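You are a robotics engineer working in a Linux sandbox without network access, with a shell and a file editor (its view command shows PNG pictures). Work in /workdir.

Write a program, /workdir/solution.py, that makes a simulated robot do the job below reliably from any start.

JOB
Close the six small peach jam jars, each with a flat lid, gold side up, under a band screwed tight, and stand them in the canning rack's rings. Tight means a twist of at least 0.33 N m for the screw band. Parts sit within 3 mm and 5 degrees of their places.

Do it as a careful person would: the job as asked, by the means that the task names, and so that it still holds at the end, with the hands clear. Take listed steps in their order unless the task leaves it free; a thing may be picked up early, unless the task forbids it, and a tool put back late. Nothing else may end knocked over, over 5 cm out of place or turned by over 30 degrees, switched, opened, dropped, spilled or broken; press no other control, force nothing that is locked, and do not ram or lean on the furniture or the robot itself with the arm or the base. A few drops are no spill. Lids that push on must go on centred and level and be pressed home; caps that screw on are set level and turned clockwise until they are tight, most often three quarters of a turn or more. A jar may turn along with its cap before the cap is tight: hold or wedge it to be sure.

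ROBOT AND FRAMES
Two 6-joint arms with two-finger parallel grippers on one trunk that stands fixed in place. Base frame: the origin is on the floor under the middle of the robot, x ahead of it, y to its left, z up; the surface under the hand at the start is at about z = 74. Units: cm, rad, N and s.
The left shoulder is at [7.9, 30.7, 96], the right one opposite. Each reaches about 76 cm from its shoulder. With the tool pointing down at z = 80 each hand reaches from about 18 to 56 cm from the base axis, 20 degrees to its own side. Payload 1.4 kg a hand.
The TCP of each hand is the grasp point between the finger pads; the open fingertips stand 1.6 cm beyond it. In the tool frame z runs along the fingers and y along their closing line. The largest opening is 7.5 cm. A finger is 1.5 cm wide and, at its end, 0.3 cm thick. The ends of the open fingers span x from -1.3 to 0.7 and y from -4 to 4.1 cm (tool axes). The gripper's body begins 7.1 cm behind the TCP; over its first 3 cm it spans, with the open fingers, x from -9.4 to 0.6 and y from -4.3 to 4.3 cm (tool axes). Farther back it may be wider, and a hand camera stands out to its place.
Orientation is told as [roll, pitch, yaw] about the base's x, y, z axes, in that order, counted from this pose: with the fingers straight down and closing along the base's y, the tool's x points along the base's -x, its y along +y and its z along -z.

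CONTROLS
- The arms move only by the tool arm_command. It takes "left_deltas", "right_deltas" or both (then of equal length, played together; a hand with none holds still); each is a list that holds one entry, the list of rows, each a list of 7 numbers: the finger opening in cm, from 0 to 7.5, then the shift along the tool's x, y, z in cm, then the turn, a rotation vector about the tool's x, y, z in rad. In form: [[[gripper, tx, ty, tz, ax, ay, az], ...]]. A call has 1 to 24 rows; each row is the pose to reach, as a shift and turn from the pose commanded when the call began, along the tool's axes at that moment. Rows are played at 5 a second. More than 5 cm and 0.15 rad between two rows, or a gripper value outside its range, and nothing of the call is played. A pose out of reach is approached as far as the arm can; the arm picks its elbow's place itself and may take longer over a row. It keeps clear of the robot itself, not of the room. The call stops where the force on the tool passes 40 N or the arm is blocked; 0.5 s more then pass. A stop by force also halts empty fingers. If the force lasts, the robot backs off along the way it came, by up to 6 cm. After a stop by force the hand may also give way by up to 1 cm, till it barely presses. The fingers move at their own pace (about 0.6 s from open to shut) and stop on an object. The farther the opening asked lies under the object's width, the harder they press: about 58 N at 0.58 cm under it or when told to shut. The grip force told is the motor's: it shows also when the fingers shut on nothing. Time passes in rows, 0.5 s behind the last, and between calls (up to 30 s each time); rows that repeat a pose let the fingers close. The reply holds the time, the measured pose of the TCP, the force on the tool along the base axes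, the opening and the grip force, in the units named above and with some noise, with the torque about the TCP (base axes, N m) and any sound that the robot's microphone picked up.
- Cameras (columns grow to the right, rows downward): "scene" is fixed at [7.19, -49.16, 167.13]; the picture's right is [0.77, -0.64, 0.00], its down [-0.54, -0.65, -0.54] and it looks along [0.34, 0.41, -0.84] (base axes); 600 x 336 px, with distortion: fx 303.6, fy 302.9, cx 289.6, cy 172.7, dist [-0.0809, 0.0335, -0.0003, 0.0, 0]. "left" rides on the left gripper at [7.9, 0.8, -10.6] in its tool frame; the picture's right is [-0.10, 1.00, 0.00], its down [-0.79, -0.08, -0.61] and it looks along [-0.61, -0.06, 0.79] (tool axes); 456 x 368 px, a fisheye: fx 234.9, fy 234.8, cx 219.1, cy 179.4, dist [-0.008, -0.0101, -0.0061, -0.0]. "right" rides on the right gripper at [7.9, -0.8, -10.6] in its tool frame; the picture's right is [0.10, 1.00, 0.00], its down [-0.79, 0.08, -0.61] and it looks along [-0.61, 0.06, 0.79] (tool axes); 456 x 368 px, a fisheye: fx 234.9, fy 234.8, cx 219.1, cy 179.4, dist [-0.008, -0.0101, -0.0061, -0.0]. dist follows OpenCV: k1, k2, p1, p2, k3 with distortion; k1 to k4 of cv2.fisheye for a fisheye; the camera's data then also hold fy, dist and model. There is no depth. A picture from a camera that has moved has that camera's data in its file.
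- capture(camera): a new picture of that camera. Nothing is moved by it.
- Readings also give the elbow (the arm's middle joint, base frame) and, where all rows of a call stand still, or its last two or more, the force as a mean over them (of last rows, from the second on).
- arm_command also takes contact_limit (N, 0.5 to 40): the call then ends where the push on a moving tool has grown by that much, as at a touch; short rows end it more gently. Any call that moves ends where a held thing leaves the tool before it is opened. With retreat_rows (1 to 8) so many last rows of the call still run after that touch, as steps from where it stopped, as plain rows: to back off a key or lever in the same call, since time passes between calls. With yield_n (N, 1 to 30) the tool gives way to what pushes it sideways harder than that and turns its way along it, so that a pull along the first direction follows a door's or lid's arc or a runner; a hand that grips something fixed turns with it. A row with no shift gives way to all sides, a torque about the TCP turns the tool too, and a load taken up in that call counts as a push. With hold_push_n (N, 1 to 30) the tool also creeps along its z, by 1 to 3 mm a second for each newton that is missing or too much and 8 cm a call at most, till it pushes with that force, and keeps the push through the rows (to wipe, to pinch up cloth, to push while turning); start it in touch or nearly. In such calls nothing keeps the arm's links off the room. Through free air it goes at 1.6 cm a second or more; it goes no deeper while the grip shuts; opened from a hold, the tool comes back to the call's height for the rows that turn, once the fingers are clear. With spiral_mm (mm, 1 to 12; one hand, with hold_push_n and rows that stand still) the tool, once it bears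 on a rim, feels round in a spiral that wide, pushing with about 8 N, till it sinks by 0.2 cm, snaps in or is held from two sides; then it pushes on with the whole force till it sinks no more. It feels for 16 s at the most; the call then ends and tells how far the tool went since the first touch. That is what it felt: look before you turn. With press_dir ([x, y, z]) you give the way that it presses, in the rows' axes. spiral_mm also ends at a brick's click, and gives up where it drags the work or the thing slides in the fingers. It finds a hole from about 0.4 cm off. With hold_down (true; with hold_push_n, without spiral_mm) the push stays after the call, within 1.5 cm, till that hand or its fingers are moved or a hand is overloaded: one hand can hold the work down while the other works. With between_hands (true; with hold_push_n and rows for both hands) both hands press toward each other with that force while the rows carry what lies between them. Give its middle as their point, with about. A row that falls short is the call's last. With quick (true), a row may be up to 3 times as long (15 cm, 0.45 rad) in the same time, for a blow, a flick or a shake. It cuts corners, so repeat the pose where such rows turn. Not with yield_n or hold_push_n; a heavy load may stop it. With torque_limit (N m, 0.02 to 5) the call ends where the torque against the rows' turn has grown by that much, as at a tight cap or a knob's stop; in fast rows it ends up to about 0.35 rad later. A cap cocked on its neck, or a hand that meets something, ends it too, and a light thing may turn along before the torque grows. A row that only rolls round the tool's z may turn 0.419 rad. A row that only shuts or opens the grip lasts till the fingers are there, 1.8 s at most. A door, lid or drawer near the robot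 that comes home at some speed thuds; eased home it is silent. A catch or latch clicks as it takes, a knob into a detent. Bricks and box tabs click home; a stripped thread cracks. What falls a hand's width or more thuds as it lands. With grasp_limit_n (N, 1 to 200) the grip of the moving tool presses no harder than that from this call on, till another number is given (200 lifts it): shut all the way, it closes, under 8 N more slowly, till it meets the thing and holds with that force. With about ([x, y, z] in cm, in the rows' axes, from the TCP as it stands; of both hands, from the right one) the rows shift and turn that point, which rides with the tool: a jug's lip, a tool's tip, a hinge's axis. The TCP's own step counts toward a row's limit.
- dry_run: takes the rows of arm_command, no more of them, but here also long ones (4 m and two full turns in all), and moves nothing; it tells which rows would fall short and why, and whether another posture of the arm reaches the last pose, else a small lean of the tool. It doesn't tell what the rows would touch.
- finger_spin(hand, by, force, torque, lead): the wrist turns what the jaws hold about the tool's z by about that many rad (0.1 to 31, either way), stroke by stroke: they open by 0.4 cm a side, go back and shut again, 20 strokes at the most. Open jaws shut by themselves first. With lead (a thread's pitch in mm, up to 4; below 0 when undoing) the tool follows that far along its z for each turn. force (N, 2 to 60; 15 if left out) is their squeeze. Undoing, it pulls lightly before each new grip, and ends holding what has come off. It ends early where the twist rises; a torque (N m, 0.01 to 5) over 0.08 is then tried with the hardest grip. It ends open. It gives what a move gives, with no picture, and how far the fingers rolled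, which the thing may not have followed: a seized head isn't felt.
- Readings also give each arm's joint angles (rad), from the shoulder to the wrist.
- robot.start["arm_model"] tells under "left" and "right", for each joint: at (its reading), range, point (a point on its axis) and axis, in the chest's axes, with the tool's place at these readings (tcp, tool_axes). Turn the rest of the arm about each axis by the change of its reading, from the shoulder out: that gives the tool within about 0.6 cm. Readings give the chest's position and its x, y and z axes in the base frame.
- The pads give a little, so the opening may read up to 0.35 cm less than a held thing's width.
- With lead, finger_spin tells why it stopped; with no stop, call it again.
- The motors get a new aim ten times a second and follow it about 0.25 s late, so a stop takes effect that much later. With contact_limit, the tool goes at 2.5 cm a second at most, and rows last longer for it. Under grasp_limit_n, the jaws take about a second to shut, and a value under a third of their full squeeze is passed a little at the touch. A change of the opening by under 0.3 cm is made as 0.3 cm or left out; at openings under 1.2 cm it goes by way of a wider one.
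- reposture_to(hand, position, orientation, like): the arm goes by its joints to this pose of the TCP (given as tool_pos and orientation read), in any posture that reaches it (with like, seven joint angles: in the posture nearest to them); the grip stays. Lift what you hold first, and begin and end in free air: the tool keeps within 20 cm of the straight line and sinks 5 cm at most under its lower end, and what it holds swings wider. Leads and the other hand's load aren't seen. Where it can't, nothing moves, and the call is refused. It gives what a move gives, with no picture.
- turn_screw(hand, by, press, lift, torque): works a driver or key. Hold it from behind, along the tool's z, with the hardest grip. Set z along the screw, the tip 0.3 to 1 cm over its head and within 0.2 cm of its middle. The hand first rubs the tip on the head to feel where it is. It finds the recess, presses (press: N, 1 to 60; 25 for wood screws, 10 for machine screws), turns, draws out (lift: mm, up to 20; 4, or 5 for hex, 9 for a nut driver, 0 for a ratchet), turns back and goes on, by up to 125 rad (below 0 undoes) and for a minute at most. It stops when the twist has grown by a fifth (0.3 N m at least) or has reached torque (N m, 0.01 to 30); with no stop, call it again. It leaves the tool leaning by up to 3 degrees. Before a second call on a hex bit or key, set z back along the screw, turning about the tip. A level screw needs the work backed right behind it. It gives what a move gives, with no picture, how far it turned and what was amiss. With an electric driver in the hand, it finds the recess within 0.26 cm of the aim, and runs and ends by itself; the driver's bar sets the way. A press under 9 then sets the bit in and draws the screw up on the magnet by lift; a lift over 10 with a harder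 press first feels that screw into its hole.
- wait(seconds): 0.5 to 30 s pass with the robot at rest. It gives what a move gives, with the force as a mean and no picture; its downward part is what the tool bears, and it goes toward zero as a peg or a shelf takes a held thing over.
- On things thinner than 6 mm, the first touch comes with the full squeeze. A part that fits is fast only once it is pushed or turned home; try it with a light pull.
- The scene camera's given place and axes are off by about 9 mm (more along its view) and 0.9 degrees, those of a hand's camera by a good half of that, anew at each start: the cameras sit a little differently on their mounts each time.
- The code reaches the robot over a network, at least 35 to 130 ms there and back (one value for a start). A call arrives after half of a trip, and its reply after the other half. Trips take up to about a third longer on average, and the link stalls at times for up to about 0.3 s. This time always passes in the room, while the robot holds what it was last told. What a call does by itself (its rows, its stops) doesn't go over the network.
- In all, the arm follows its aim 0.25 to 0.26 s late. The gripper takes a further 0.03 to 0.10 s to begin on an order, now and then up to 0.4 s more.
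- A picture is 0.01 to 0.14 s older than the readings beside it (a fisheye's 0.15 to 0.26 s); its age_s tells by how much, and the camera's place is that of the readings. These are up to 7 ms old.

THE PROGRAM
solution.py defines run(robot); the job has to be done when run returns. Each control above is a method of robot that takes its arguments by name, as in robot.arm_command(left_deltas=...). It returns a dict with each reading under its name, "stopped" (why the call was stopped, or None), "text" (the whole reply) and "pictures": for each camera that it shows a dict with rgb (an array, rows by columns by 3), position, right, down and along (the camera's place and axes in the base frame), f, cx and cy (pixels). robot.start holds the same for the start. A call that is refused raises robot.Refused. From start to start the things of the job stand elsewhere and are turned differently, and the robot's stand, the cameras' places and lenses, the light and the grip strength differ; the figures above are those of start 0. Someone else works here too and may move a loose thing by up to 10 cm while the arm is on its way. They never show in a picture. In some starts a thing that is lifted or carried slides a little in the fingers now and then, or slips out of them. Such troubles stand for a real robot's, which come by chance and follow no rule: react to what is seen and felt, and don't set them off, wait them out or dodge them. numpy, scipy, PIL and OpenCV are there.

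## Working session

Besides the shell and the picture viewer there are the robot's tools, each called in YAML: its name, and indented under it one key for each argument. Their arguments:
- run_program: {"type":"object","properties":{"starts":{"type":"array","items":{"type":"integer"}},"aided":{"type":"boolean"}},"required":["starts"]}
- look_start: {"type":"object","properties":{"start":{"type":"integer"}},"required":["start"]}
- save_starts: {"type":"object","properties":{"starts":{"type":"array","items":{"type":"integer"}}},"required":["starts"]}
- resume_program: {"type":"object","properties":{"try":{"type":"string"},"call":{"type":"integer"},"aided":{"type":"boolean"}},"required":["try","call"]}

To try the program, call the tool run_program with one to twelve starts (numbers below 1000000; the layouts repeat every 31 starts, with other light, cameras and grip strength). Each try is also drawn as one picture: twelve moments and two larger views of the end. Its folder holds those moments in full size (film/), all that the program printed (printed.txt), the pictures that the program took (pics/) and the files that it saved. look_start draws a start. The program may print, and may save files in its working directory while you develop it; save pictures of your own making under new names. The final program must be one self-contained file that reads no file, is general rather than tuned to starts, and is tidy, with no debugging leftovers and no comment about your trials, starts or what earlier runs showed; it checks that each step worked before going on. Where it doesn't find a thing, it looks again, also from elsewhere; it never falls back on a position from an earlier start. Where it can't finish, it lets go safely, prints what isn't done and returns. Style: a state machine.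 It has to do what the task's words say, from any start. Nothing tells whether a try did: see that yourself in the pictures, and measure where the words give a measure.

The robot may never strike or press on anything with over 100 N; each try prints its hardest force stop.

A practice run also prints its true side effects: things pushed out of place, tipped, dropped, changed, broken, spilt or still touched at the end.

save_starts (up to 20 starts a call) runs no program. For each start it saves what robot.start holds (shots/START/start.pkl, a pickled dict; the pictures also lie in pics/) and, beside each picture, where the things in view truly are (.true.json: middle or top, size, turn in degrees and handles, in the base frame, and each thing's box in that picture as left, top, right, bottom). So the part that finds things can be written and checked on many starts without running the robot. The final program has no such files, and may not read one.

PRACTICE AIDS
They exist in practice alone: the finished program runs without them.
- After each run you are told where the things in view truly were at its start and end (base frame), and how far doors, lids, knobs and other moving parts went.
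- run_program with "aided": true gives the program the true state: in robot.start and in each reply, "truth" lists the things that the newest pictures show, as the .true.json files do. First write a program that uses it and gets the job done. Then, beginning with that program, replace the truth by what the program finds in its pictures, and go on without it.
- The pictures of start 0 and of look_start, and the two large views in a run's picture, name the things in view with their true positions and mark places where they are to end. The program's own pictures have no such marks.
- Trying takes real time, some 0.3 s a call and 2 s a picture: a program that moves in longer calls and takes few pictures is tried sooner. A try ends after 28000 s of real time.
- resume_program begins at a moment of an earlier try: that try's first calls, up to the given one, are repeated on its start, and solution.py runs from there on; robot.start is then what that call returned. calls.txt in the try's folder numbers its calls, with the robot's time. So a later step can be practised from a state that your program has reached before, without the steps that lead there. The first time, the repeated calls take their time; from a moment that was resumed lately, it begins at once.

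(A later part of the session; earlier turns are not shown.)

```bash
cd /workdir && tar czf bak/$(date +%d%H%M).tgz src dev tmp/*.py && ls bak | tail -3 && wc -l src/*.py && cat build.sh
```

```text
291024.tgz
291223.tgz
291418.tgz
   211 src/a_geometry.py
   276 src/b_vision.py
   297 src/c_arm.py
   236 src/d_things.py
   406 src/e_plan.py
   124 src/f_survey.py
   389 src/g_skills.py
   144 src/h_choose.py
   250 src/i_job.py
  2333 total
#!/bin/bash
# build.sh [experiment files...]  -> solution.py
cd /workdir; cat src/[a-z]_*.py "$@" > solution.py; python -m py_compile solution.py && wc -l solution.py
```

```bash
cd /workdir && cat src/e_plan.py
```

```text
# ---------------------------------------------------------------- planning grips and ways

COUNT = 6
RING_TOP = TABLE + 3.2
TABLE_SPACE = (45.0, 0.0), 100.0, TABLE + 11.5      # a column that holds all the things, wherever they are
TABLE_REACH = 51.0                          # things stand safely this far to either side of the rack
RINGS = np.array([[x, y, RACK_FLOOR - PLATE] for x in (-9.65, 0.0, 9.65) for y in (-4.8, 4.8)])
HOLD = np.array([-0.3, 0.0, 0.75])          # a held thing's axis goes through this point of the tool,
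LID_HOLD = np.array([0.1, 0.0, 1.35])       # and a lid's through this one
PRESS = 8.0                                 # N, on a band while it finds its thread
TIP_CORNERS = np.array([[0.65, 0.0, 1.6], [-1.0, 0.0, 1.6]])
SIGHT = np.array([-0.26, 0.0, 0.966])       # the middle of the camera's clear view, in the tool's axes,
SIGHT_PAST = np.array([-0.14, 0.0, 0.99])   # and of its view past a held thing
LEANS = (0.3, 0.45, 0.15, 0.6, 0.75, 0.0, 0.9, 1.05, 1.2, -0.15, -0.3, -0.45, -0.6)
SWINGS = np.array([0.0, 0.25, -0.25, 0.5, -0.5, 0.8, -0.8, 1.1, -1.1, 1.45, -1.45, 1.8, -1.8])
LEAST_BEND, EASY_BEND = 0.3, 0.9            # of the elbow: a stretched arm moves and feels less exactly
FULL_STROKE = np.linspace(1.9, -1.9, 20)


def hand_points():
    """Points on the open hand with its wrist and camera, in the tool's frame."""
    points = [(x, 0.0, -12.4) for x in (0.0, 2.0, 4.0, 6.0)]
    points += product((6.9, 9.7), (-2.2, 0.0, 2.2), (-13.7, -10.8))
    for z, back, side in ((1.6, -1.0, 4.1), (0.0, -2.3, 4.3), (-2.0, -3.9, 4.7), (-3.5, -5.4, 5.4),
                          (-5.0, -9.4, 7.2), (-7.0, -9.4, 7.2), (-9.0, -9.4, 4.5)):
        across = (-side, side) if z > -4 else np.linspace(-side, side, 5)
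        points += product(np.linspace(back, 0.65, int((0.65 - back) / 2.5) + 2), across, [z])
    wrist = [circle(r, z, 8) - [4.4, 0, 0] for r, z in ((3, -13), (3, -17), (3.5, -21), (4.5, -25), (4.5, -29))]
    return np.vstack([points, *wrist])


HAND = hand_points()
LEEWAY = np.minimum(0.05 + 0.15 * (1.6 - HAND[:, 2]), 0.9)


def ledge_room(points, ledge):
    return np.maximum(points[..., 0] - ledge, np.abs(points[..., 2] - np.mean(LEDGE_LEVELS)) - np.ptp(LEDGE_LEVELS) / 2)


def body_room(points):
    """How far each point is from the ledge and the arms' feet, where the robot itself takes them to be."""
    x, y, z = np.moveaxis(points, -1, 0)
    return np.minimum(ledge_room(points, LEDGE), np.maximum(np.hypot(x - 6, np.abs(y) - 30) - 7.1, z - 102))


class Hold:
    """A thing and its pose in the tool's frame."""

    def __init__(self, thing, lean, tip=None):
        self.thing, self.lean = thing, lean
        R = tool_axes(0.0, lean)
        if tip is None:
            tip = thing.kind.tip if thing.place[2] > BOARD else max(thing.kind.tip, 0.1)
        point = LID_HOLD if thing.kind is FLAT_LID and lean > 0 else HOLD
        self.in_tool = frame(R.T, point + R[2] * (min((TIP_CORNERS - point) @ R[2]) - tip))
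        self.origin = None              # the place and the swing at which it was taken
        self.slid = 0.0                 # how much lower it may hang

    def pose(self, arm, place, swing):
        """The tool's pose with the thing upright at this place, swung off the line from the shoulder."""
        return frame(about("z", arm.chain.heading_to(place) + swing), place) @ inverse(self.in_tool)

    @property
    def points(self):
        kind = self.thing.kind
        levels = np.linspace(-self.slid, kind.height, 3)
        return apply(self.in_tool, np.vstack([circle(kind.radius, z, 12) for z in levels]))


@dataclass
class Move:
    """A plan to carry a thing to a place."""
    arm: Arm
    hold: Hold
    pick: float         # the tool's swing where it takes the thing
    place: np.ndarray
    drop: float         # and where it puts it


def covered_kind(known, looks_banded, spare_bands):
    """How far on a covered jar is. A band is hard to tell from afar, so the number of loose ones must agree."""
    if known is OPEN_JAR or (known is BANDED_JAR and not looks_banded and spare_bands > 0):
        return LIDDED_JAR
    return BANDED_JAR if known is LIDDED_JAR and looks_banded and spare_bands < 0 else known


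class Scene:
    """What stands on the table and round it, and the free ways between."""

    def __init__(self):
        self.rack, self.ledge = upright([60.0, 8.0, PLATE]), LEDGE      # until they are measured
        self.things = []
        self.lost = []                  # jars that the last survey has missed
        self.posts = []
        self.barriers = []              # upright columns to keep out of: place, radius and top
        self.footholds = []             # every place where a thing has stood: the table is there

    def of(self, *kinds):
        return [thing for thing in self.things if thing.kind in kinds]

    @property
    def rings(self):
        return apply(self.rack, RINGS)

    def ring_at(self, place):
        return next((ring for ring in self.rings if gap(ring, place) < 2.0), None)

    def standing(self, place):
        """The place at the nearest of the levels on which things stand there."""
        levels = np.array([TABLE if self.ring_at(place) is None else RACK_FLOOR, POST, TABLE + LID_SEAT])
        return np.r_[place[:2], levels[np.argmin(np.abs(levels - place[2]))]]

    @property
    def front(self):
        """From this x on, a carried thing is surely over the table."""
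        return min((mark[0] for mark in self.footholds + self.posts), default=0.0) - 1.0

    def update(self, known, seen):
        """Take over what a survey has found, with what is known of those things."""
        jars = [thing for thing in seen if thing.kind in JARS][:COUNT]
        spare_bands = sum(thing.kind is SCREW_BAND for thing in seen) - sum(old.kind in JARS[:2] for old in known)
        for thing in sorted(seen, key=lambda thing: min((gap(thing.place, old.place) for old in known), default=0)):
            alike = [old for old in known if old.kind is thing.kind or (old.kind in JARS and thing.kind in JARS)]
            old = min(alike, key=lambda old: gap(old.place, thing.place), default=None)
            if old is None or gap(old.place, thing.place) > 12.0:
                old = Thing(BANDED_JAR if thing.kind is CLOSED_JAR else thing.kind, thing.place)
            known = [other for other in known if other is not old]
            if thing.kind in JARS[1:]:
                thing.kind = covered_kind(old.kind, thing.kind is CLOSED_JAR, spare_bands)
            thing.troubles, thing.nudges = old.troubles, old.nudges
            thing.off = old.off if gap(old.place, thing.place) < 0.8 else None
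        for jar in jars:
            jar.place[2] = TABLE if self.ring_at(jar.place) is None else RACK_FLOOR
        self.things, self.lost = jars, [old for old in known if old.kind in JARS][:COUNT - len(jars)]
        for kind, count in self.needs().items():
            self.things += [thing for thing in seen if thing.kind is kind][:count]
        for thing in self.things:
            marks = self.posts if thing.place[2] > BOARD else self.footholds
            if all(gap(thing.place, mark) > 3.0 for mark in marks):
                marks.append(thing.place)

    def needs(self):
        """How many loose lids and bands there must be."""
        return {FLAT_LID: COUNT - len(self.of(*JARS[1:])), SCREW_BAND: COUNT - len(self.of(*JARS[2:]))}

    @property
    def complete(self):
        return len(self.of(*JARS)) == COUNT and all(len(self.of(kind)) >= count for kind, count in self.needs().items())

    @contextmanager
    def keeping_out(self, place, radius, top):
        self.barriers.append((place, radius, top))
        try:
            yield
        finally:
            self.barriers.pop()

    @contextmanager
    def supposing(self, thing, place, kind=None):
        """For planning ahead: the scene with one thing elsewhere, or further on."""
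        before = thing.place, thing.kind
        thing.place, thing.kind = place, kind or thing.kind
        try:
            yield
        finally:
            thing.place, thing.kind = before

    @contextmanager
    def with_only(self, things):
        before, self.things = self.things, things
        try:
            yield
        finally:
            self.things = before

    def room(self, points, without=None, floor=True):
        """How far each point is from the nearest obstacle, but for the thing left out."""
        x, y, z = np.moveaxis(points, -1, 0).copy()
        along, across, _ = np.moveaxis(np.abs(apply(inverse(self.rack), points)), -1, 0)
        rack = np.minimum(np.maximum(along - 14.2, across - 9.2), np.maximum(along - 17, across - 4))
        room = np.minimum.reduce([
            np.maximum(rack, z - RING_TOP),
            ledge_room(points, self.ledge),
            np.maximum(np.interp(y, *self.back()) + 0.4 * (z - TABLE) - x, np.abs(y - self.rack[1, 3]) - 38),
            z - TABLE + (0 if floor else 99)])
        columns = [(thing.place, thing.radius, thing.top[2]) for thing in self.things if thing is not without]
        columns += [(post, 6.3, BOARD) for post in self.posts]
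        columns += [((6 + self.ledge - LEDGE, side), 6.3, 106.0) for side in (-30, 30)]       # the shoulders
        low, high = np.array([[x.min(), y.min(), z.min()], [x.max(), y.max(), z.max()]]) + [[-3], [3]]
        for (u, v, *_), radius, top in columns + self.barriers:
            if low[2] < top and low[0] - radius < u < high[0] + radius and low[1] - radius < v < high[1] + radius:
                room = np.minimum(room, np.maximum(np.sqrt((x - u) ** 2 + (y - v) ** 2) - radius, z - top))
        return room

    def back(self):
        """For each y, the x up to which the table is free: the card stands behind the rack and the things."""
        ys = np.arange(-60.0, 80.0, 2.0)
        marks = np.array([self.rack[:3, 3], *self.footholds, *self.posts])
        behind_things = np.where(np.abs(ys[:, None] - marks[:, 1]) < 11, marks[:, 0] + 6.0, 0).max(axis=1)
        return ys, np.maximum(behind_things, self.rack[0, 3] + np.abs(self.rack[0, :2]) @ [16.0, 9.2] + 5.5)

    def allows(self, arm, poses, without=None, margin=0.0, bend=LEAST_BEND, push=0.0):
        """For each run of poses: whether the arm reaches them all and the hand touches nothing there.

        The robot also refuses aims that lie in its own body, as they may while the hand presses."""
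        good = arm.chain.reaches(poses, bend=bend).all(axis=-1)
        if good.any():
            poses = poses[good].reshape(-1, 4, 4)
            free = self.room(apply(poses, HAND), without) >= LEEWAY + margin
            free &= body_room(apply(arm.chain.aim(arm.chain.true_joints(poses), push), HAND)) > 0.1 * push
            good[good] = free.reshape(good.sum(), -1).all(axis=1)
        return good

    def swings(self, arm, hold, place, **demands):
        """The swings at which the hand can come down to hold a thing at this place, and lift it."""
        heights = np.linspace(0, max(self.lift(place), hold.thing.kind.hover) + 0.8, 3)
        poses = np.stack([raised(hold.pose(arm, place, SWINGS), height) for height in heights], axis=1)
        return list(SWINGS[self.allows(arm, poses, hold.thing, **demands)])

    def lead(self, arm, hold, swing):
        """How far in front of a band, or behind it, the fingers can come down: they only just span its middle."""
        goal, kind = hold.pose(arm, hold.thing.place, swing), hold.thing.kind
        leads = np.outer([2.5, 2.0, -3.2, 1.5, 0.0] if kind.radius > 3.5 else [0.0], np.cross(goal[:3, 1], Z))
        ways = shifted(goal, leads[:, None] + np.outer([kind.hover + 0.5, kind.height - kind.tip - 0.6], Z))
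        return next(iter(leads[self.allows(arm, ways, hold.thing, bend=0.55)]), leads[-1])

    def stroke(self, arm, hold, place, without, height=0.0, **demands):
        """The longest clockwise run of swings through which the hand can turn what it holds at this place."""
        poses = hold.pose(arm, place, FULL_STROKE)
        good = self.allows(arm, np.stack([poses, raised(poses, height)], axis=1), without, **demands)
        runs = np.split(np.arange(len(good)), np.flatnonzero(~good))
        return max((list(FULL_STROKE[run[good[run]]]) for run in runs), key=len)

    def lifted(self, arm, hold, place, swing):
        """The pose at which a thing is just clear of its place, and of the ledge."""
        forward = max(0.0, self.ledge + hold.thing.kind.radius + 1.8 - place[0])
        return shifted(hold.pose(arm, place, swing), [forward, 0.0, self.lift(place) + hold.slid])

    def lift(self, place):
        return 2.5 if self.ring_at(place) is None else RING_TOP + 1.3 - RACK_FLOOR

    def clearance(self, poses, ends, hold, spare=1.8):
        """For each pose of a way: whether the hand and its load have room to spare, and whether they at least pass."""
        points, load = (HAND, None) if hold is None else (np.vstack([HAND, hold.points]), hold.thing)
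        least, room = (self.room(apply(T, points), load).min(axis=-1) for T in (ends, poses))
        travelled = np.linalg.norm(poses[..., None, :3, 3] - ends[:, :3, 3], axis=-1)
        wishes = (least + 0.15 * travelled).min(axis=-1), least.min()
        return [room + 0.15 >= np.minimum(wish, spare) for wish in wishes]

    def low_route(self, arm, start, goal, hold):
        """The rows that carry a jar close over the table, round the other jars rather than over them, or None."""
        chain, jar, ends = arm.chain, hold.thing, np.array([start, goal])
        held = ends @ hold.in_tool
        places = held[:, :3, 3]
        if jar.kind not in JARS or places[:, 2].max() > RING_TOP + 2.5 or gap(*places) < 3.0:
            return None
        swings = np.angle((held[:, 0, 0] + 1j * held[:, 1, 0]) / np.exp(1j * chain.heading_to(places)))

        def poses_at(spots):
            behind, ahead = gap(spots, places[0]), gap(spots, places[1])
            return hold.pose(arm, spots, (swings[0] * ahead + swings[1] * behind) / (ahead + behind))

        cells = AREA[::4, ::4] + (RING_TOP + 1.8) * Z
        free = (cells[..., 0] > self.front) & chain.reaches(poses_at(cells), margin=0.2)
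        free |= gap(cells[:, :, None], places).min(axis=-1) < 3.0
        costs = np.full(free.shape, np.inf)
        low, high = (self.clearance(poses_at(cells[free] + rise * Z), ends, hold)[0] for rise in (0.0, 7.5))
        costs[free] = np.select([low, high], [1.0, 8.0], 60.0)
        path = cheapest_path(cells, costs + 2 * ramp(self.room(cells + 6 * Z, jar), 7.5, 5.0), *places)
        if path is None:
            return None
        levels, run = np.arange(2.5, 17.0, 0.5), np.r_[0, np.cumsum(gap(path[1:], path[:-1]))]
        path[:, 2] = TABLE
        roomy = self.clearance(poses_at(path[:, None] + levels[:, None] * Z), ends, hold)[0]
        needs = np.where(roomy, levels[0], levels + 0.5).max(axis=1)
        path[:, 2] += np.max(needs - 0.8 * np.maximum(np.abs(run - run[:, None]) - 2.0, 0), axis=1)

        def way(share):
            return poses_at(np.stack([np.interp(share * run[-1], run, values) for values in path.T], axis=-1))

        first, last = way(np.array([0.0, 1.0]))
        rows = np.vstack([line(start, first, 1.5), paced(way, 2.0), line(last, goal, 1.5)])
        passable = chain.reaches(rows, 0.02, 0.15) & self.clearance(rows, ends, hold, 1.3)[1]
        return rows if passable.all() and roomy[:, -1].all() else None

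    def route(self, arm, start, goal, hold=None):
        """The rows of the lowest free way over the things from start to goal, or None."""
        chain, ends = arm.chain, np.array([start, goal])
        heavy = hold is not None and hold.thing.kind in JARS
        radii = chain.distance_to(ends[:, :3, 3])

        def over(T, level, limit):
            """T at this level, drawn in to this radius and leant forward as far as the reach demands."""
            out, radius = (T[:3, 3] - chain.shoulder) * [1, 1, 0], chain.distance_to(T[:3, 3])
            place = [*(chain.shoulder + out * np.clip(radius, 23, limit) / radius)[:2], level]
            leans = np.outer(np.arange(0.0, 0.35 if heavy else 0.8, 0.1), np.cross(out, Z) / radius)
            poses = frame(Rotation.from_rotvec(leans).as_matrix() @ T[:3, :3], place)
            return next(iter(poses[chain.reaches(poses, margin=0.02, bend=0.2)]), None)

        def straight_up(T, level):
            """A load is raised and lowered straight, so that it would fall back on its place if it slipped."""
            poses = raised(T, np.linspace(level - T[2, 3], 0, 8) if hold else [0.0])
            return next(iter(poses[chain.reaches(poses, margin=0.02, bend=0.2)]), T)

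        makeshifts = []
        for rise, limit in [(None, 99), *product((0, 3, 6, 9, 12, 16), (99, 60, 52, 44, 36))]:
            if radii.max() < limit < 99:
                continue
            marks, level = [start, goal], ends[:, 2, 3].max() + (rise or 0)
            if rise is not None:
                marks[1:1] = straight_up(start, level), *(over(T, level, limit) for T in ends), straight_up(goal, level)
                if any(T is None for T in marks):
                    continue
            marks = [A for A, B in zip(marks, marks[1:]) if A is start or np.linalg.norm((B - A)[:3, 3]) > 0.5] + [goal]
            marks[1:-1] = [T for T in marks[1:-1] if np.linalg.norm((T - start)[:3, 3]) > 0.5]
            rows = np.vstack([arm.sweep(A, B, 2.5 if heavy else 3.5) for A, B in zip(marks, marks[1:])])
            roomy, passable = map(all, self.clearance(rows, ends, hold))
            over_table = hold is None or rows[:, 0, 3].min() > min(self.front, *ends[:, 0, 3]) - 1.0
            if roomy and over_table:
                return rows
            if passable:
                makeshifts.append((not roomy, not over_table, len(makeshifts), rows))
        return min(makeshifts)[-1] if makeshifts else None

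    def viewpoints(self, arm, thing, distance, axes):
        """Free poses from which the camera sees the thing's top unhidden; those with the given axes first."""
        wishes = sorted(product(LEANS, SWINGS), key=lambda wish: abs(wish[0] - 0.1) + 0.4 * abs(wish[1]))
        lean, swing = np.transpose(wishes)
        R = np.repeat([*axes, *tool_axes(arm.chain.heading_to(thing.place) + swing, lean)], 2, axis=0)
        sights = np.outer(np.resize([distance, distance + 7], len(R)), SIGHT_PAST if arm.hold else SIGHT)
        poses = frame(R, thing.top - np.einsum("nij,nj->ni", R, sights + arm.mount[:3, 3]))
        for T in poses[arm.chain.reaches(poses)]:
            rays = np.linspace(thing.top + circle(2.5, 0, 6), apply(T, arm.mount[:3, 3]), 20)[3:]
            if self.allows(arm, T[None, None], margin=1.2)[0] and self.room(rays, thing).min() > 0:
                yield T

    def spots(self, thing):
        """Free places on the table for a thing, with the room to spare round it, which is little at the table's ends."""
        low, high = np.min(self.footholds + self.posts, axis=0), np.max(self.footholds + self.posts, axis=0)
        x, y = self.rack[:2, 3]
        xs = np.arange(min(low[0], x - np.abs(self.rack[0, :2]) @ [14.0, 9.2] + 3.0) - 0.5, max(high[0], x + 18.0))
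        ys = np.arange(min(low[1], y - TABLE_REACH), max(high[1], y + TABLE_REACH))
        places = np.stack(np.meshgrid(xs, ys, [TABLE]), -1).reshape(-1, 3)
        spare = np.minimum(self.room(places - 9 * Z, thing, floor=False), places[:, 0] - self.ledge) - thing.kind.radius
        spare = np.where(np.all((places <= high) & (places[:, 1:2] >= low[1]), axis=1), spare, np.minimum(spare, 1.5))
        return places[spare > 1.0], spare[spare > 1.0]

    def moves(self, arms, thing, places):
        """For each of these places in turn, the handiest move of the thing to it, if one of the arms can manage it.

        After trouble with the thing, it is gripped another way."""
        def handy(arm, hold, place):
            swings = np.array(self.swings(arm, hold, place))
            poses = raised(hold.pose(arm, place, swings), 4.0)
            stretch = np.maximum(EASY_BEND - arm.chain.bend(poses), 0)
            return sorted(zip(0.6 * np.abs(swings) + 2.5 * stretch + 0.5 * ~arm.can_halt(poses, hold), swings))[:3]

        holds = [Hold(thing, lean) for lean in LEANS]
        grips = [(arm, hold, handy(arm, hold, thing.place)) for arm, hold in product(arms, holds)]
        grips = [grip for grip in grips if grip[2]]
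        ideal = 0.3 if thing.kind in JARS else 0.0      # flat things are measured best from straight above
        for place in places if grips else ():
            options = [(a + b + abs(hold.lean - ideal) + 0.2 * arms.index(arm), Move(arm, hold, pick, place, drop))
                       for arm, hold, picks in grips
                       for (a, pick), (b, drop) in product(picks, handy(arm, hold, place))]
            found = {}
            for _, move in sorted(options, key=lambda option: option[0])[:20 + 10 * (thing.troubles % 3)]:
                if len(found) <= thing.troubles % 3 and (move.arm, move.hold) not in found and self.has_route(move):
                    found[move.arm, move.hold] = move
            yield from list(found.values())[-1:]

    def has_route(self, move):
        arm, hold = move.arm, move.hold
        ends = self.lifted(arm, hold, hold.thing.place, move.pick), self.lifted(arm, hold, move.place, move.drop)
        return self.route(arm, *ends, hold) is not None


def cheapest_path(cells, costs, start, goal):
    """A smooth line from start to goal through a grid of cells that cost this much to cross, or None."""
    here, there = (np.unravel_index(np.argmin(gap(cells, end)), costs.shape) for end in (start, goal))
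    steps, totals = np.hypot(*np.mgrid[-1:2, -1:2]), np.full(costs.shape, np.inf)
    totals[there] = 0.0
    for _ in range(2 * max(costs.shape)):
        totals = np.minimum(totals, grey_erosion(totals, structure=-steps) + costs - 1)
    if np.isinf(totals[here]):
        return None
    path, totals = [start], np.pad(totals, 1, constant_values=np.inf)
    while here != there:
        around = totals[here[0]:here[0] + 3, here[1]:here[1] + 3] + np.where(steps > 0, steps, np.inf)
        here = tuple(np.add(here, np.unravel_index(np.argmin(around), (3, 3))) - 1)
        path.append(goal if here == there else cells[here])
    chord = np.linspace(start, goal, len(path))
    bow = gaussian_filter1d(np.vstack([-(path - chord)[:0:-1], path - chord, -(path - chord)[-2::-1]]), 1.5, axis=0)
    return chord + bow[len(path) - 1:2 * len(path) - 1]


def best_apart(places, costs, count, apart=3.0):
    """The cheapest places that are not too near each other."""
    for _ in range(count):
        if not np.isfinite(costs).any():
            return
        place = places[np.argmin(costs)]
        costs = np.where(gap(places, place) < apart, np.inf, costs)
        yield place
```

```bash
cd /workdir && cat src/h_choose.py src/i_job.py; cat tmp/fake.py
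```

```text
# ---------------------------------------------------------------- choosing the next move

class Planner:
    """Finds moves for the two arms. The right hand turns the bands, pointing straight down."""

    def __init__(self, scene, left, right):
        self.scene, self.left, self.right = scene, left, right

    def nearer_first(self, place):
        return sorted((self.left, self.right), key=lambda arm: arm.chain.distance_to(place))

    def by_ease(self, kind):
        chain = self.right.chain
        return sorted(self.scene.of(kind), key=lambda thing: (thing.troubles, chain.distance_to(thing.place)))

    def work_stroke(self, jar, margin=0.0):
        """The swings through which a band can be turned on the jar where it stands; none if they are too few."""
        if self.scene.ring_at(jar.place) is not None or self.right.chain.distance_to(jar.place) > 44:
            return []
        hold = Hold(Thing(SCREW_BAND, jar.place), 0.0)
        stroke = self.scene.stroke(self.right, hold, jar.place + THREAD_END * Z, jar, 3.5, push=PRESS, margin=margin)
        return stroke if len(stroke) >= (6 if jar.kind is BANDED_JAR else 14) else []

    def band_onto(self, jar, bands=None):
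        """A move of a band on to the jar with the grip that can go on to turn it, or None."""
        stroke = self.work_stroke(jar)
        for band in bands or self.by_ease(SCREW_BAND):
            hold = Hold(band, 0.0)
            for pick in self.scene.swings(self.right, hold, band.place, bend=0.55)[band.troubles:band.troubles + 3]:
                move = Move(self.right, hold, pick, jar.place + THREAD_START * Z, stroke[0])
                if self.scene.has_route(move):
                    return move
        return None

    def band_anyhow(self, jar):
        return self.band_onto(jar) or self.first_move(self.by_ease(SCREW_BAND), jar.place + THREAD_START * Z)

    def lid_onto(self, jar):
        return self.first_move(self.by_ease(FLAT_LID), jar.place + LID_SEAT * Z)

    def first_move(self, things, place):
        for thing in things:
            for move in self.scene.moves(self.nearer_first(place), thing, [place]):
                return move
        return None

    def is_at_hand(self, thing):
        """Whether the right hand can take the thing in some way."""
        return any(self.scene.swings(self.right, Hold(thing, lean), thing.place) for lean in LEANS)

    def is_shut_in(self, thing):
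        """Whether a full rack would leave no hand the room to take the thing."""
        scene, grips = self.scene, product((self.right, self.left), [Hold(thing, lean) for lean in LEANS])
        with scene.with_only([Thing(CLOSED_JAR, ring) for ring in scene.rings]):
            return not any(scene.swings(arm, hold, thing.place, margin=0.3) for arm, hold in grips)

    def free_shut_in(self, others):
        """A move that brings out one of these things if it would be shut in, or None."""
        return self.bring_out(filter(self.is_shut_in, others), lambda thing: not self.is_shut_in(thing))

    def best_spots(self, thing, cost, count):
        """The cheapest free spots for a thing; the cost may depend on their distances from the two shoulders."""
        places, spare = self.scene.spots(thing)
        costs = cost(places, self.left.chain.distance_to(places), self.right.chain.distance_to(places))
        costs = np.where(gap(places, thing.place) > 2.5, costs - np.minimum(spare, 7.0), np.inf)
        return best_apart(places, costs, count)

    def relay(self, thing, spots, usable, wise):
        """A move of the thing to the first of these spots at which it is usable and wise to have it, or None."""
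        def holds_at(place, test):
            with self.scene.supposing(thing, place):
                return test()

        places = (place for place in spots if holds_at(place, usable))
        moves = self.scene.moves(self.nearer_first(thing.place), thing, places)
        return next((move for move in moves if holds_at(move.place, wise)), None)

    def work_spots(self, jar):
        def cost(places, left, right):
            ease = 0.15 * np.abs(right - 30) + 0.3 * np.maximum(left - 52, 0)
            return np.where((right > 17) & (right < 43), ease, np.inf)

        return self.best_spots(jar, cost, 30)

    def bring_jar(self, jar, foresight):
        """A move of the jar to where it can be closed; with foresight, only to where nothing then blocks the rest."""
        def wise():
            lid = jar.kind is not OPEN_JAR or self.lid_onto(jar)
            band = jar.kind is BANDED_JAR or self.band_anyhow(jar)
            with self.scene.supposing(jar, jar.place, CLOSED_JAR):
                return lid and band and self.to_ring(jar)

        if not foresight:
            return self.relay(jar, self.work_spots(jar), lambda: self.work_stroke(jar), lambda: True)
        return self.relay(jar, self.work_spots(jar), lambda: self.work_stroke(jar, margin=0.6), wise)

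    def bring_out(self, things, usable):
        """A move of an awkwardly placed thing into the open, to where it is usable, or None."""
        def cost(places, left, right):
            cramped = np.maximum(self.scene.ledge + 12 - places[:, 0], 0)
            return np.where(np.minimum(left, right) < 55, 0.2 * np.maximum(left, right) + cramped, np.inf)

        moves = (self.relay(thing, self.best_spots(thing, cost, 200), lambda: True, lambda: usable(thing))
                 for thing in things)
        return next(filter(None, moves), None)

    def make_room(self, jar):
        """A move that helps to clear the best spot for closing the jar, or None."""
        scene = self.scene
        loose = [thing for thing in scene.things
                 if thing is not jar and thing.place[2] < BOARD and scene.ring_at(thing.place) is None]
        with scene.with_only([thing for thing in scene.things if thing not in loose]):
            spots = [spot for spot in self.work_spots(jar) if self.work_stroke(Thing(jar.kind, spot))]
        near = [thing for thing in loose if spots and gap(thing.place, spots[0]) < 13.0]
        near.sort(key=lambda thing: gap(thing.place, spots[0]))
        return self.bring_out(near, lambda thing: gap(thing.place, spots[0]) > 14.0)

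    def to_foot(self, jar):
        """An arm and a grip that can stand a fallen jar up, if need be dragging its foot into the open, or None."""
        scene, options = self.scene, []
        for drag, lean, turn in product((0.0, 2.5, 5.0, 7.5), LEANS, (0.0, np.pi)):
            poses = rising_poses(jar, turn, lean, drag)
            place = apply(poses[-1], HOLD)
            spare = min(scene.room(place - np.outer([0, 9], Z), jar, floor=False).min() - 3.6, place[0] - scene.front)
            way = np.vstack([raised(poses[0], [6.5, 3.0]), poses[::3], raised(poses[-1], [0.0, 4.0])])
            for arm in self.nearer_first(jar.place):
                if scene.allows(arm, way[None], jar)[0]:
                    stretch = np.maximum(EASY_BEND - arm.chain.bend(way), 0).max()
                    cost = abs(lean) + 0.1 * drag + 0.1 * turn + 2.5 * stretch + 2 * max(0.5 - spare, 0)
                    options.append((cost, arm, (turn, lean, drag)))
        return min(options, key=lambda option: option[0])[1:] if options else None

    def to_ring(self, jar):
        """A move of the jar into its ring or else a free one: the far ones first, since the hand comes in low."""
        scene = self.scene
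        own = scene.ring_at(jar.place)
        others = [thing for thing in scene.things if thing is not jar]
        free = [ring for ring in scene.rings if all(gap(ring, other.place) > 6.0 for other in others)]
        for ring in [own] if own is not None else sorted(free, key=lambda ring: -ring[0] - 0.4 * gap(ring, jar.place)):
            for move in scene.moves(self.nearer_first(ring), jar, [ring]):
                return move
        return None


# ---------------------------------------------------------------- the job

PATIENCE = 25           # setbacks before the job is given up
MOST_STEPS = 160


class Job:
    """The state machine: each state is a method that does one step and returns the next state."""

    def __init__(self, robot):
        link = Link(robot)
        self.arms = self.left, self.right = [Arm(link, name) for name in ("left", "right")]
        self.scene = Scene()
        self.planner = Planner(self.scene, *self.arms)
        self.calibrated = False
        self.jar = self.move = None     # what the present step is about
        self.involved = []
        self.surveyed = False           # nothing has been touched since the last survey
        self.steps = self.setbacks = 0
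        self.recoveries = 0             # tries at the present recovery

    def run(self):
        state = self.calibrate
        while state is not None:
            try:
                state = state()
            except (Setback, ValueError) as setback:        # a fit may also fail on a poor picture
                print(f"{state.__name__}: {setback}")
                self.setbacks += 1
                for thing in self.involved:
                    thing.troubles += 1
                self.involved = []
                state = self.recover if self.calibrated else self.calibrate
                if self.setbacks >= PATIENCE + 3:
                    state = self.give_up

    def calibrate(self):
        scene = self.scene
        with scene.keeping_out(*TABLE_SPACE):
            for arm in self.arms:
                go_home(scene, arm)
            scene.rack = calibrate_arms(scene, self.arms)
            scene.ledge = measure_ledge(scene, self.arms)
        self.calibrated = True
        return self.survey

    def survey(self):
        """Look over the table; if something is missing, look again from other sides."""
        scene, known, pictures, sightings = self.scene, self.scene.things + self.scene.lost, [], []
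        for arm in self.arms:
            go_home(scene, arm)
        for sweep in range(3):
            with scene.keeping_out(*TABLE_SPACE):
                fresh = [picture for arm in self.arms for picture in overview(scene, arm, sweep)]
            pictures += fresh
            sightings += [sighting for picture in fresh for sighting in sight_things(picture)]
            self.check_rack(pictures)
            scene.update(known, find_things(pictures, sightings))
            for jar in list(scene.lost) if sweep else ():
                pose = find_fallen(pictures, jar, scene.of(*JARS))
                if pose is not None:
                    lay_down(jar, pose)
                    scene.lost.remove(jar)
                    scene.things = [thing for thing in scene.things if gap(thing.place, jar.place) > 5.0] + [jar]
            if scene.complete:
                break
        self.surveyed = True
        return self.decide

    def check_rack(self, pictures):
        views = [holes for holes in map(rack_holes, pictures) if len(holes)]
        if views and np.mean([is_astray(self.scene.rack, holes) for holes in views]) > 0.6:
            rack = find_rack(views)
            if rack is not None:
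                self.scene.rack = rack

    def decide(self):
        """Choose the next step: the jar that is furthest on comes first."""
        jars = [jar for jar in self.scene.of(*JARS) if not (jar.kind is CLOSED_JAR and jar.centred)]
        jars.sort(key=lambda jar: (jar.troubles // 4, jar.fallen is None, -JARS.index(jar.kind),
                                   self.right.chain.distance_to(jar.place)))
        if not jars:
            return self.finish if self.surveyed else self.survey
        self.steps += 1
        for foresight, self.jar in product((True, False), jars if self.steps < MOST_STEPS else []):
            for state, self.move in self.steps_for(self.jar, foresight):
                if self.move:
                    self.surveyed = False
                    return state
        return self.give_up if self.surveyed else self.survey

    def steps_for(self, jar, foresight):
        """The states that would bring a jar on, the best first, each with its move if one is found."""
        planner = self.planner
        if jar.fallen is not None:
            yield self.raise_jar, planner.to_foot(jar)
        elif jar.kind is CLOSED_JAR and self.scene.ring_at(jar.place) is not None:
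            yield self.check_in_ring if jar.off is None else self.centre_in_ring, planner.to_ring(jar)
        elif jar.kind is CLOSED_JAR:
            yield self.shift, planner.free_shut_in(self.scene.of(*JARS[:3], FLAT_LID, SCREW_BAND))
            yield self.stand_in_rack, planner.to_ring(jar)
            yield self.shift, planner.bring_out([jar], planner.to_ring)
        elif not planner.work_stroke(jar):
            yield self.shift, planner.bring_jar(jar, foresight)
            if not foresight:
                yield self.shift, planner.make_room(jar)
                yield self.shift, planner.bring_out([jar], lambda _: planner.bring_jar(jar, False))
        elif jar.kind is OPEN_JAR:
            yield self.put_lid, planner.lid_onto(jar)
            yield self.shift, planner.bring_jar(jar, True)
        elif jar.kind is LIDDED_JAR:
            yield self.put_band, planner.band_onto(jar)
            bands = planner.by_ease(SCREW_BAND)
            yield self.shift, planner.bring_out(bands, lambda band: planner.band_onto(jar, [band]))
            if not any(map(planner.is_at_hand, bands)):
                yield self.shift, planner.bring_out(bands, planner.is_at_hand)
            yield self.put_band, planner.band_anyhow(jar)
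            yield self.shift, planner.bring_out(bands, lambda _: planner.band_anyhow(jar))
        else:
            yield self.regrip_band, Move(self.right, Hold(jar, 0.0), planner.work_stroke(jar)[0], jar.place, 0.0)

    def begin(self, arm, *things):
        self.involved = list(things)
        for other in self.arms:
            if other is not arm:
                go_home(self.scene, other)

    def shift(self):
        """Move a thing to a better place on the table."""
        move = self.move
        self.begin(move.arm, move.hold.thing)
        take(self.scene, move.arm, move.hold, move.pick)
        set_down(self.scene, move.arm, move.place, move.drop)
        return self.decide

    def put_lid(self):
        move = self.move
        self.begin(move.arm, move.hold.thing, self.jar)
        take(self.scene, move.arm, move.hold, move.pick)
        lay_lid(self.scene, move.arm, self.jar, move.drop)
        centre_lid(self.scene, move.arm, move.hold.thing, self.jar)
        self.scene.things.remove(move.hold.thing)
        return self.decide

    def put_band(self):
        move, jar = self.move, self.jar
        arm, hold = move.arm, move.hold
        self.begin(arm, hold.thing, jar)
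        take(self.scene, arm, hold, move.pick)
        seat_band(self.scene, arm, jar, move.drop)
        self.scene.things.remove(hold.thing)
        jar.kind = BANDED_JAR
        if arm is self.right and hold.lean == 0.0 and move.drop in self.planner.work_stroke(jar)[:4]:
            hold.thing, hold.origin = jar, (jar.place, move.drop)
            hold.in_tool = hold.in_tool @ upright(-THREAD_START * Z)
            return self.start_thread
        arm.relax()
        let_go(arm, 3.0)
        return self.decide

    def regrip_band(self):
        move = self.move
        self.begin(move.arm, self.jar)
        grasp(self.scene, move.arm, move.hold, move.pick)
        press_down(move.arm)
        return self.start_thread

    def start_thread(self):
        """Turn the band as far as one stroke goes, and lift the jar by it."""
        arm, hold = self.right, self.right.hold
        stroke = self.planner.work_stroke(self.jar) or [hold.origin[1]]
        turn_band(arm, [hold.origin[1], stroke[-1]])
        hold.in_tool = hold.in_tool @ upright((self.jar.place[2] - arm.held_pose[2, 3]) * Z)
        hold.origin = arm.held_pose[:3, 3], stroke[-1]
        lift(self.scene, arm)
        return self.screw_tight

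    def screw_tight(self):
        tighten(self.scene, self.right, self.left)
        put_back(self.scene, self.right)
        return self.decide

    def stand_in_rack(self):
        move = self.move
        self.begin(move.arm, self.jar)
        take(self.scene, move.arm, move.hold, move.pick)
        set_down(self.scene, move.arm, move.place, move.drop)
        return self.check_in_ring

    def centre_in_ring(self):
        move = self.move
        self.begin(move.arm, self.jar)
        self.jar.nudges += 1
        nudge(self.scene, move.arm, move.hold, move.pick, -self.jar.off)
        return self.check_in_ring

    def check_in_ring(self):
        self.begin(self.move.arm, self.jar)
        self.jar.off = measure_in_ring(self.scene, self.move.arm, self.jar)
        return self.decide

    def raise_jar(self):
        arm, grip = self.move
        self.begin(arm, self.jar)
        stand_up(self.scene, arm, self.jar, grip)
        return self.decide

    def recover(self):
        self.recoveries += 1
        self.clear_hands()
        self.recoveries = 0
        return self.survey if self.setbacks < PATIENCE else self.give_up

    def clear_hands(self):
        """Put back what is held and take the hands away."""
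        scene = self.scene
        for arm in self.arms:
            arm.relax()
            holds = arm.hold is not None and arm.width > 5.5 and not arm.unburdened
            if holds and arm.held_pose[2, 3] > arm.hold.origin[0][2] + 0.8:
                if scene.room(apply(arm.pose, arm.hold.points), arm.hold.thing).min() < 1.0:
                    arm.rise(2.0)
                put_back(scene, arm, skip=self.recoveries - 1)
            elif not is_home(arm):
                if arm.hold is not None:
                    arm.hold.thing.place = np.r_[arm.held_pose[:2, 3], arm.hold.thing.place[2]]
                let_go(arm, 0.0)
                while scene.room(apply(arm.pose, HAND)).min() < 1.5 and arm.pose[2, 3] < CLEAR - 3:
                    arm.rise(2.0)
            go_home(scene, arm)

    def finish(self):
        if len(self.scene.of(*JARS)) < COUNT:
            return self.give_up
        print("All six jars are closed tight and stand in the rack.")
        return None

    def give_up(self):
        for self.recoveries in (1, 2, 3):
            with suppress(Setback):
                self.clear_hands()
                break
        jars = self.scene.of(*JARS)
        print(f"Not done: {COUNT - sum(jar.kind is CLOSED_JAR for jar in jars)} of the jars are not closed tight, "
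              f"{COUNT - sum(jar.centred for jar in jars)} do not stand in the rack.")
        return None


def run(robot):
    Job(robot).run()
# kinematic stand-in for the robot, to catch plain bugs: perfect arms, no pictures
exec(open('tmp/plan_sim.py').read().split("if __name__")[0])
def fake(s):
    J,_=job_of(s); link=J.left.link; N=[0]; g=globals()
    def call(control,**kw):
        N[0]+=1
        for a in J.arms:
            if f'{a.name}_deltas' in kw:
                rows=np.array(kw[f'{a.name}_deltas'][0]); assert 1<=len(rows)<=24
                Ts=frame(Rotation.from_rotvec(rows[:,4:]).as_matrix(),rows[:,1:4]); P=np.vstack([np.eye(4)[None],Ts]); D=inverse(P[:-1])@P[1:]
                st,tu=np.linalg.norm(D[:,:3,3],axis=1).max(),np.linalg.norm(rotvec(D[:,:3,:3]),axis=1).max()
                if st>4.9 or tu>0.148: print('BIG ROW',st,tu,sys._getframe(3).f_code.co_name,sys._getframe(4).f_code.co_name)
                a.cmd=getattr(a,'cmd',a.read_pose)@Ts[-1]; q=a.chain.read_joints(a.cmd); q0=q
                for _ in range(4): q=q0+a.load*a.chain.levers(q)[1]/STIFFNESS
                T=a.chain.read_pose(q) if a.aim is None and sys._getframe(3).f_code.co_name not in('press_down','turn_band') else a.read_pose
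                if sys._getframe(3).f_code.co_name=='turn_band': T=a.chain.read_pose(a.chain.true_joints(sys._getframe(2).f_locals['poses'][-1]))
                link.reply[a.name+'_tool_pos']=T[:3,3]; link.reply[a.name+'_orientation']=Rotation.from_matrix(T[:3,:3]@TOOL_DOWN).as_euler('xyz'); link.reply[a.name+'_contact_force']=[0,0,-a.load]
                link.reply[a.name+'_finger_gap']=7.5 if rows[-1,0] else 6.85; link.reply[a.name+'_wrist_torque']=[0,0,1 if a.name=='right' else -1]
        return {'stopped':'torque' if 'torque_limit' in kw else None,'text':''}
    link.call=call
    class Pic: pass
    def look(a): N[0]+=1; p=Pic(); p.tool=a.pose; p.pose=a.pose@a.mount; return p
    Arm.look=look
    g.update(fit_shape=lambda p,sh,start,*a,**k:Fit(start,1,1),paint_share=lambda *a:1,find_jam=lambda p,x:x,rack_holes=lambda p:[],rack_shift=lambda *a:None,find_ledge=lambda p:J.scene.ledge,sight_things=lambda p:[],calibrate_arms=lambda sc,a:sc.rack,find_things=lambda *a:[Thing(CLOSED_JAR if t.kind is BANDED_JAR else t.kind,t.place.copy()) for t in J.scene.things])
    t=time.time(); J.run(); print(s,'calls',N[0],'%.0fs'%(time.time()-t))
for s in sys.argv[1:]: fake(int(s))
```

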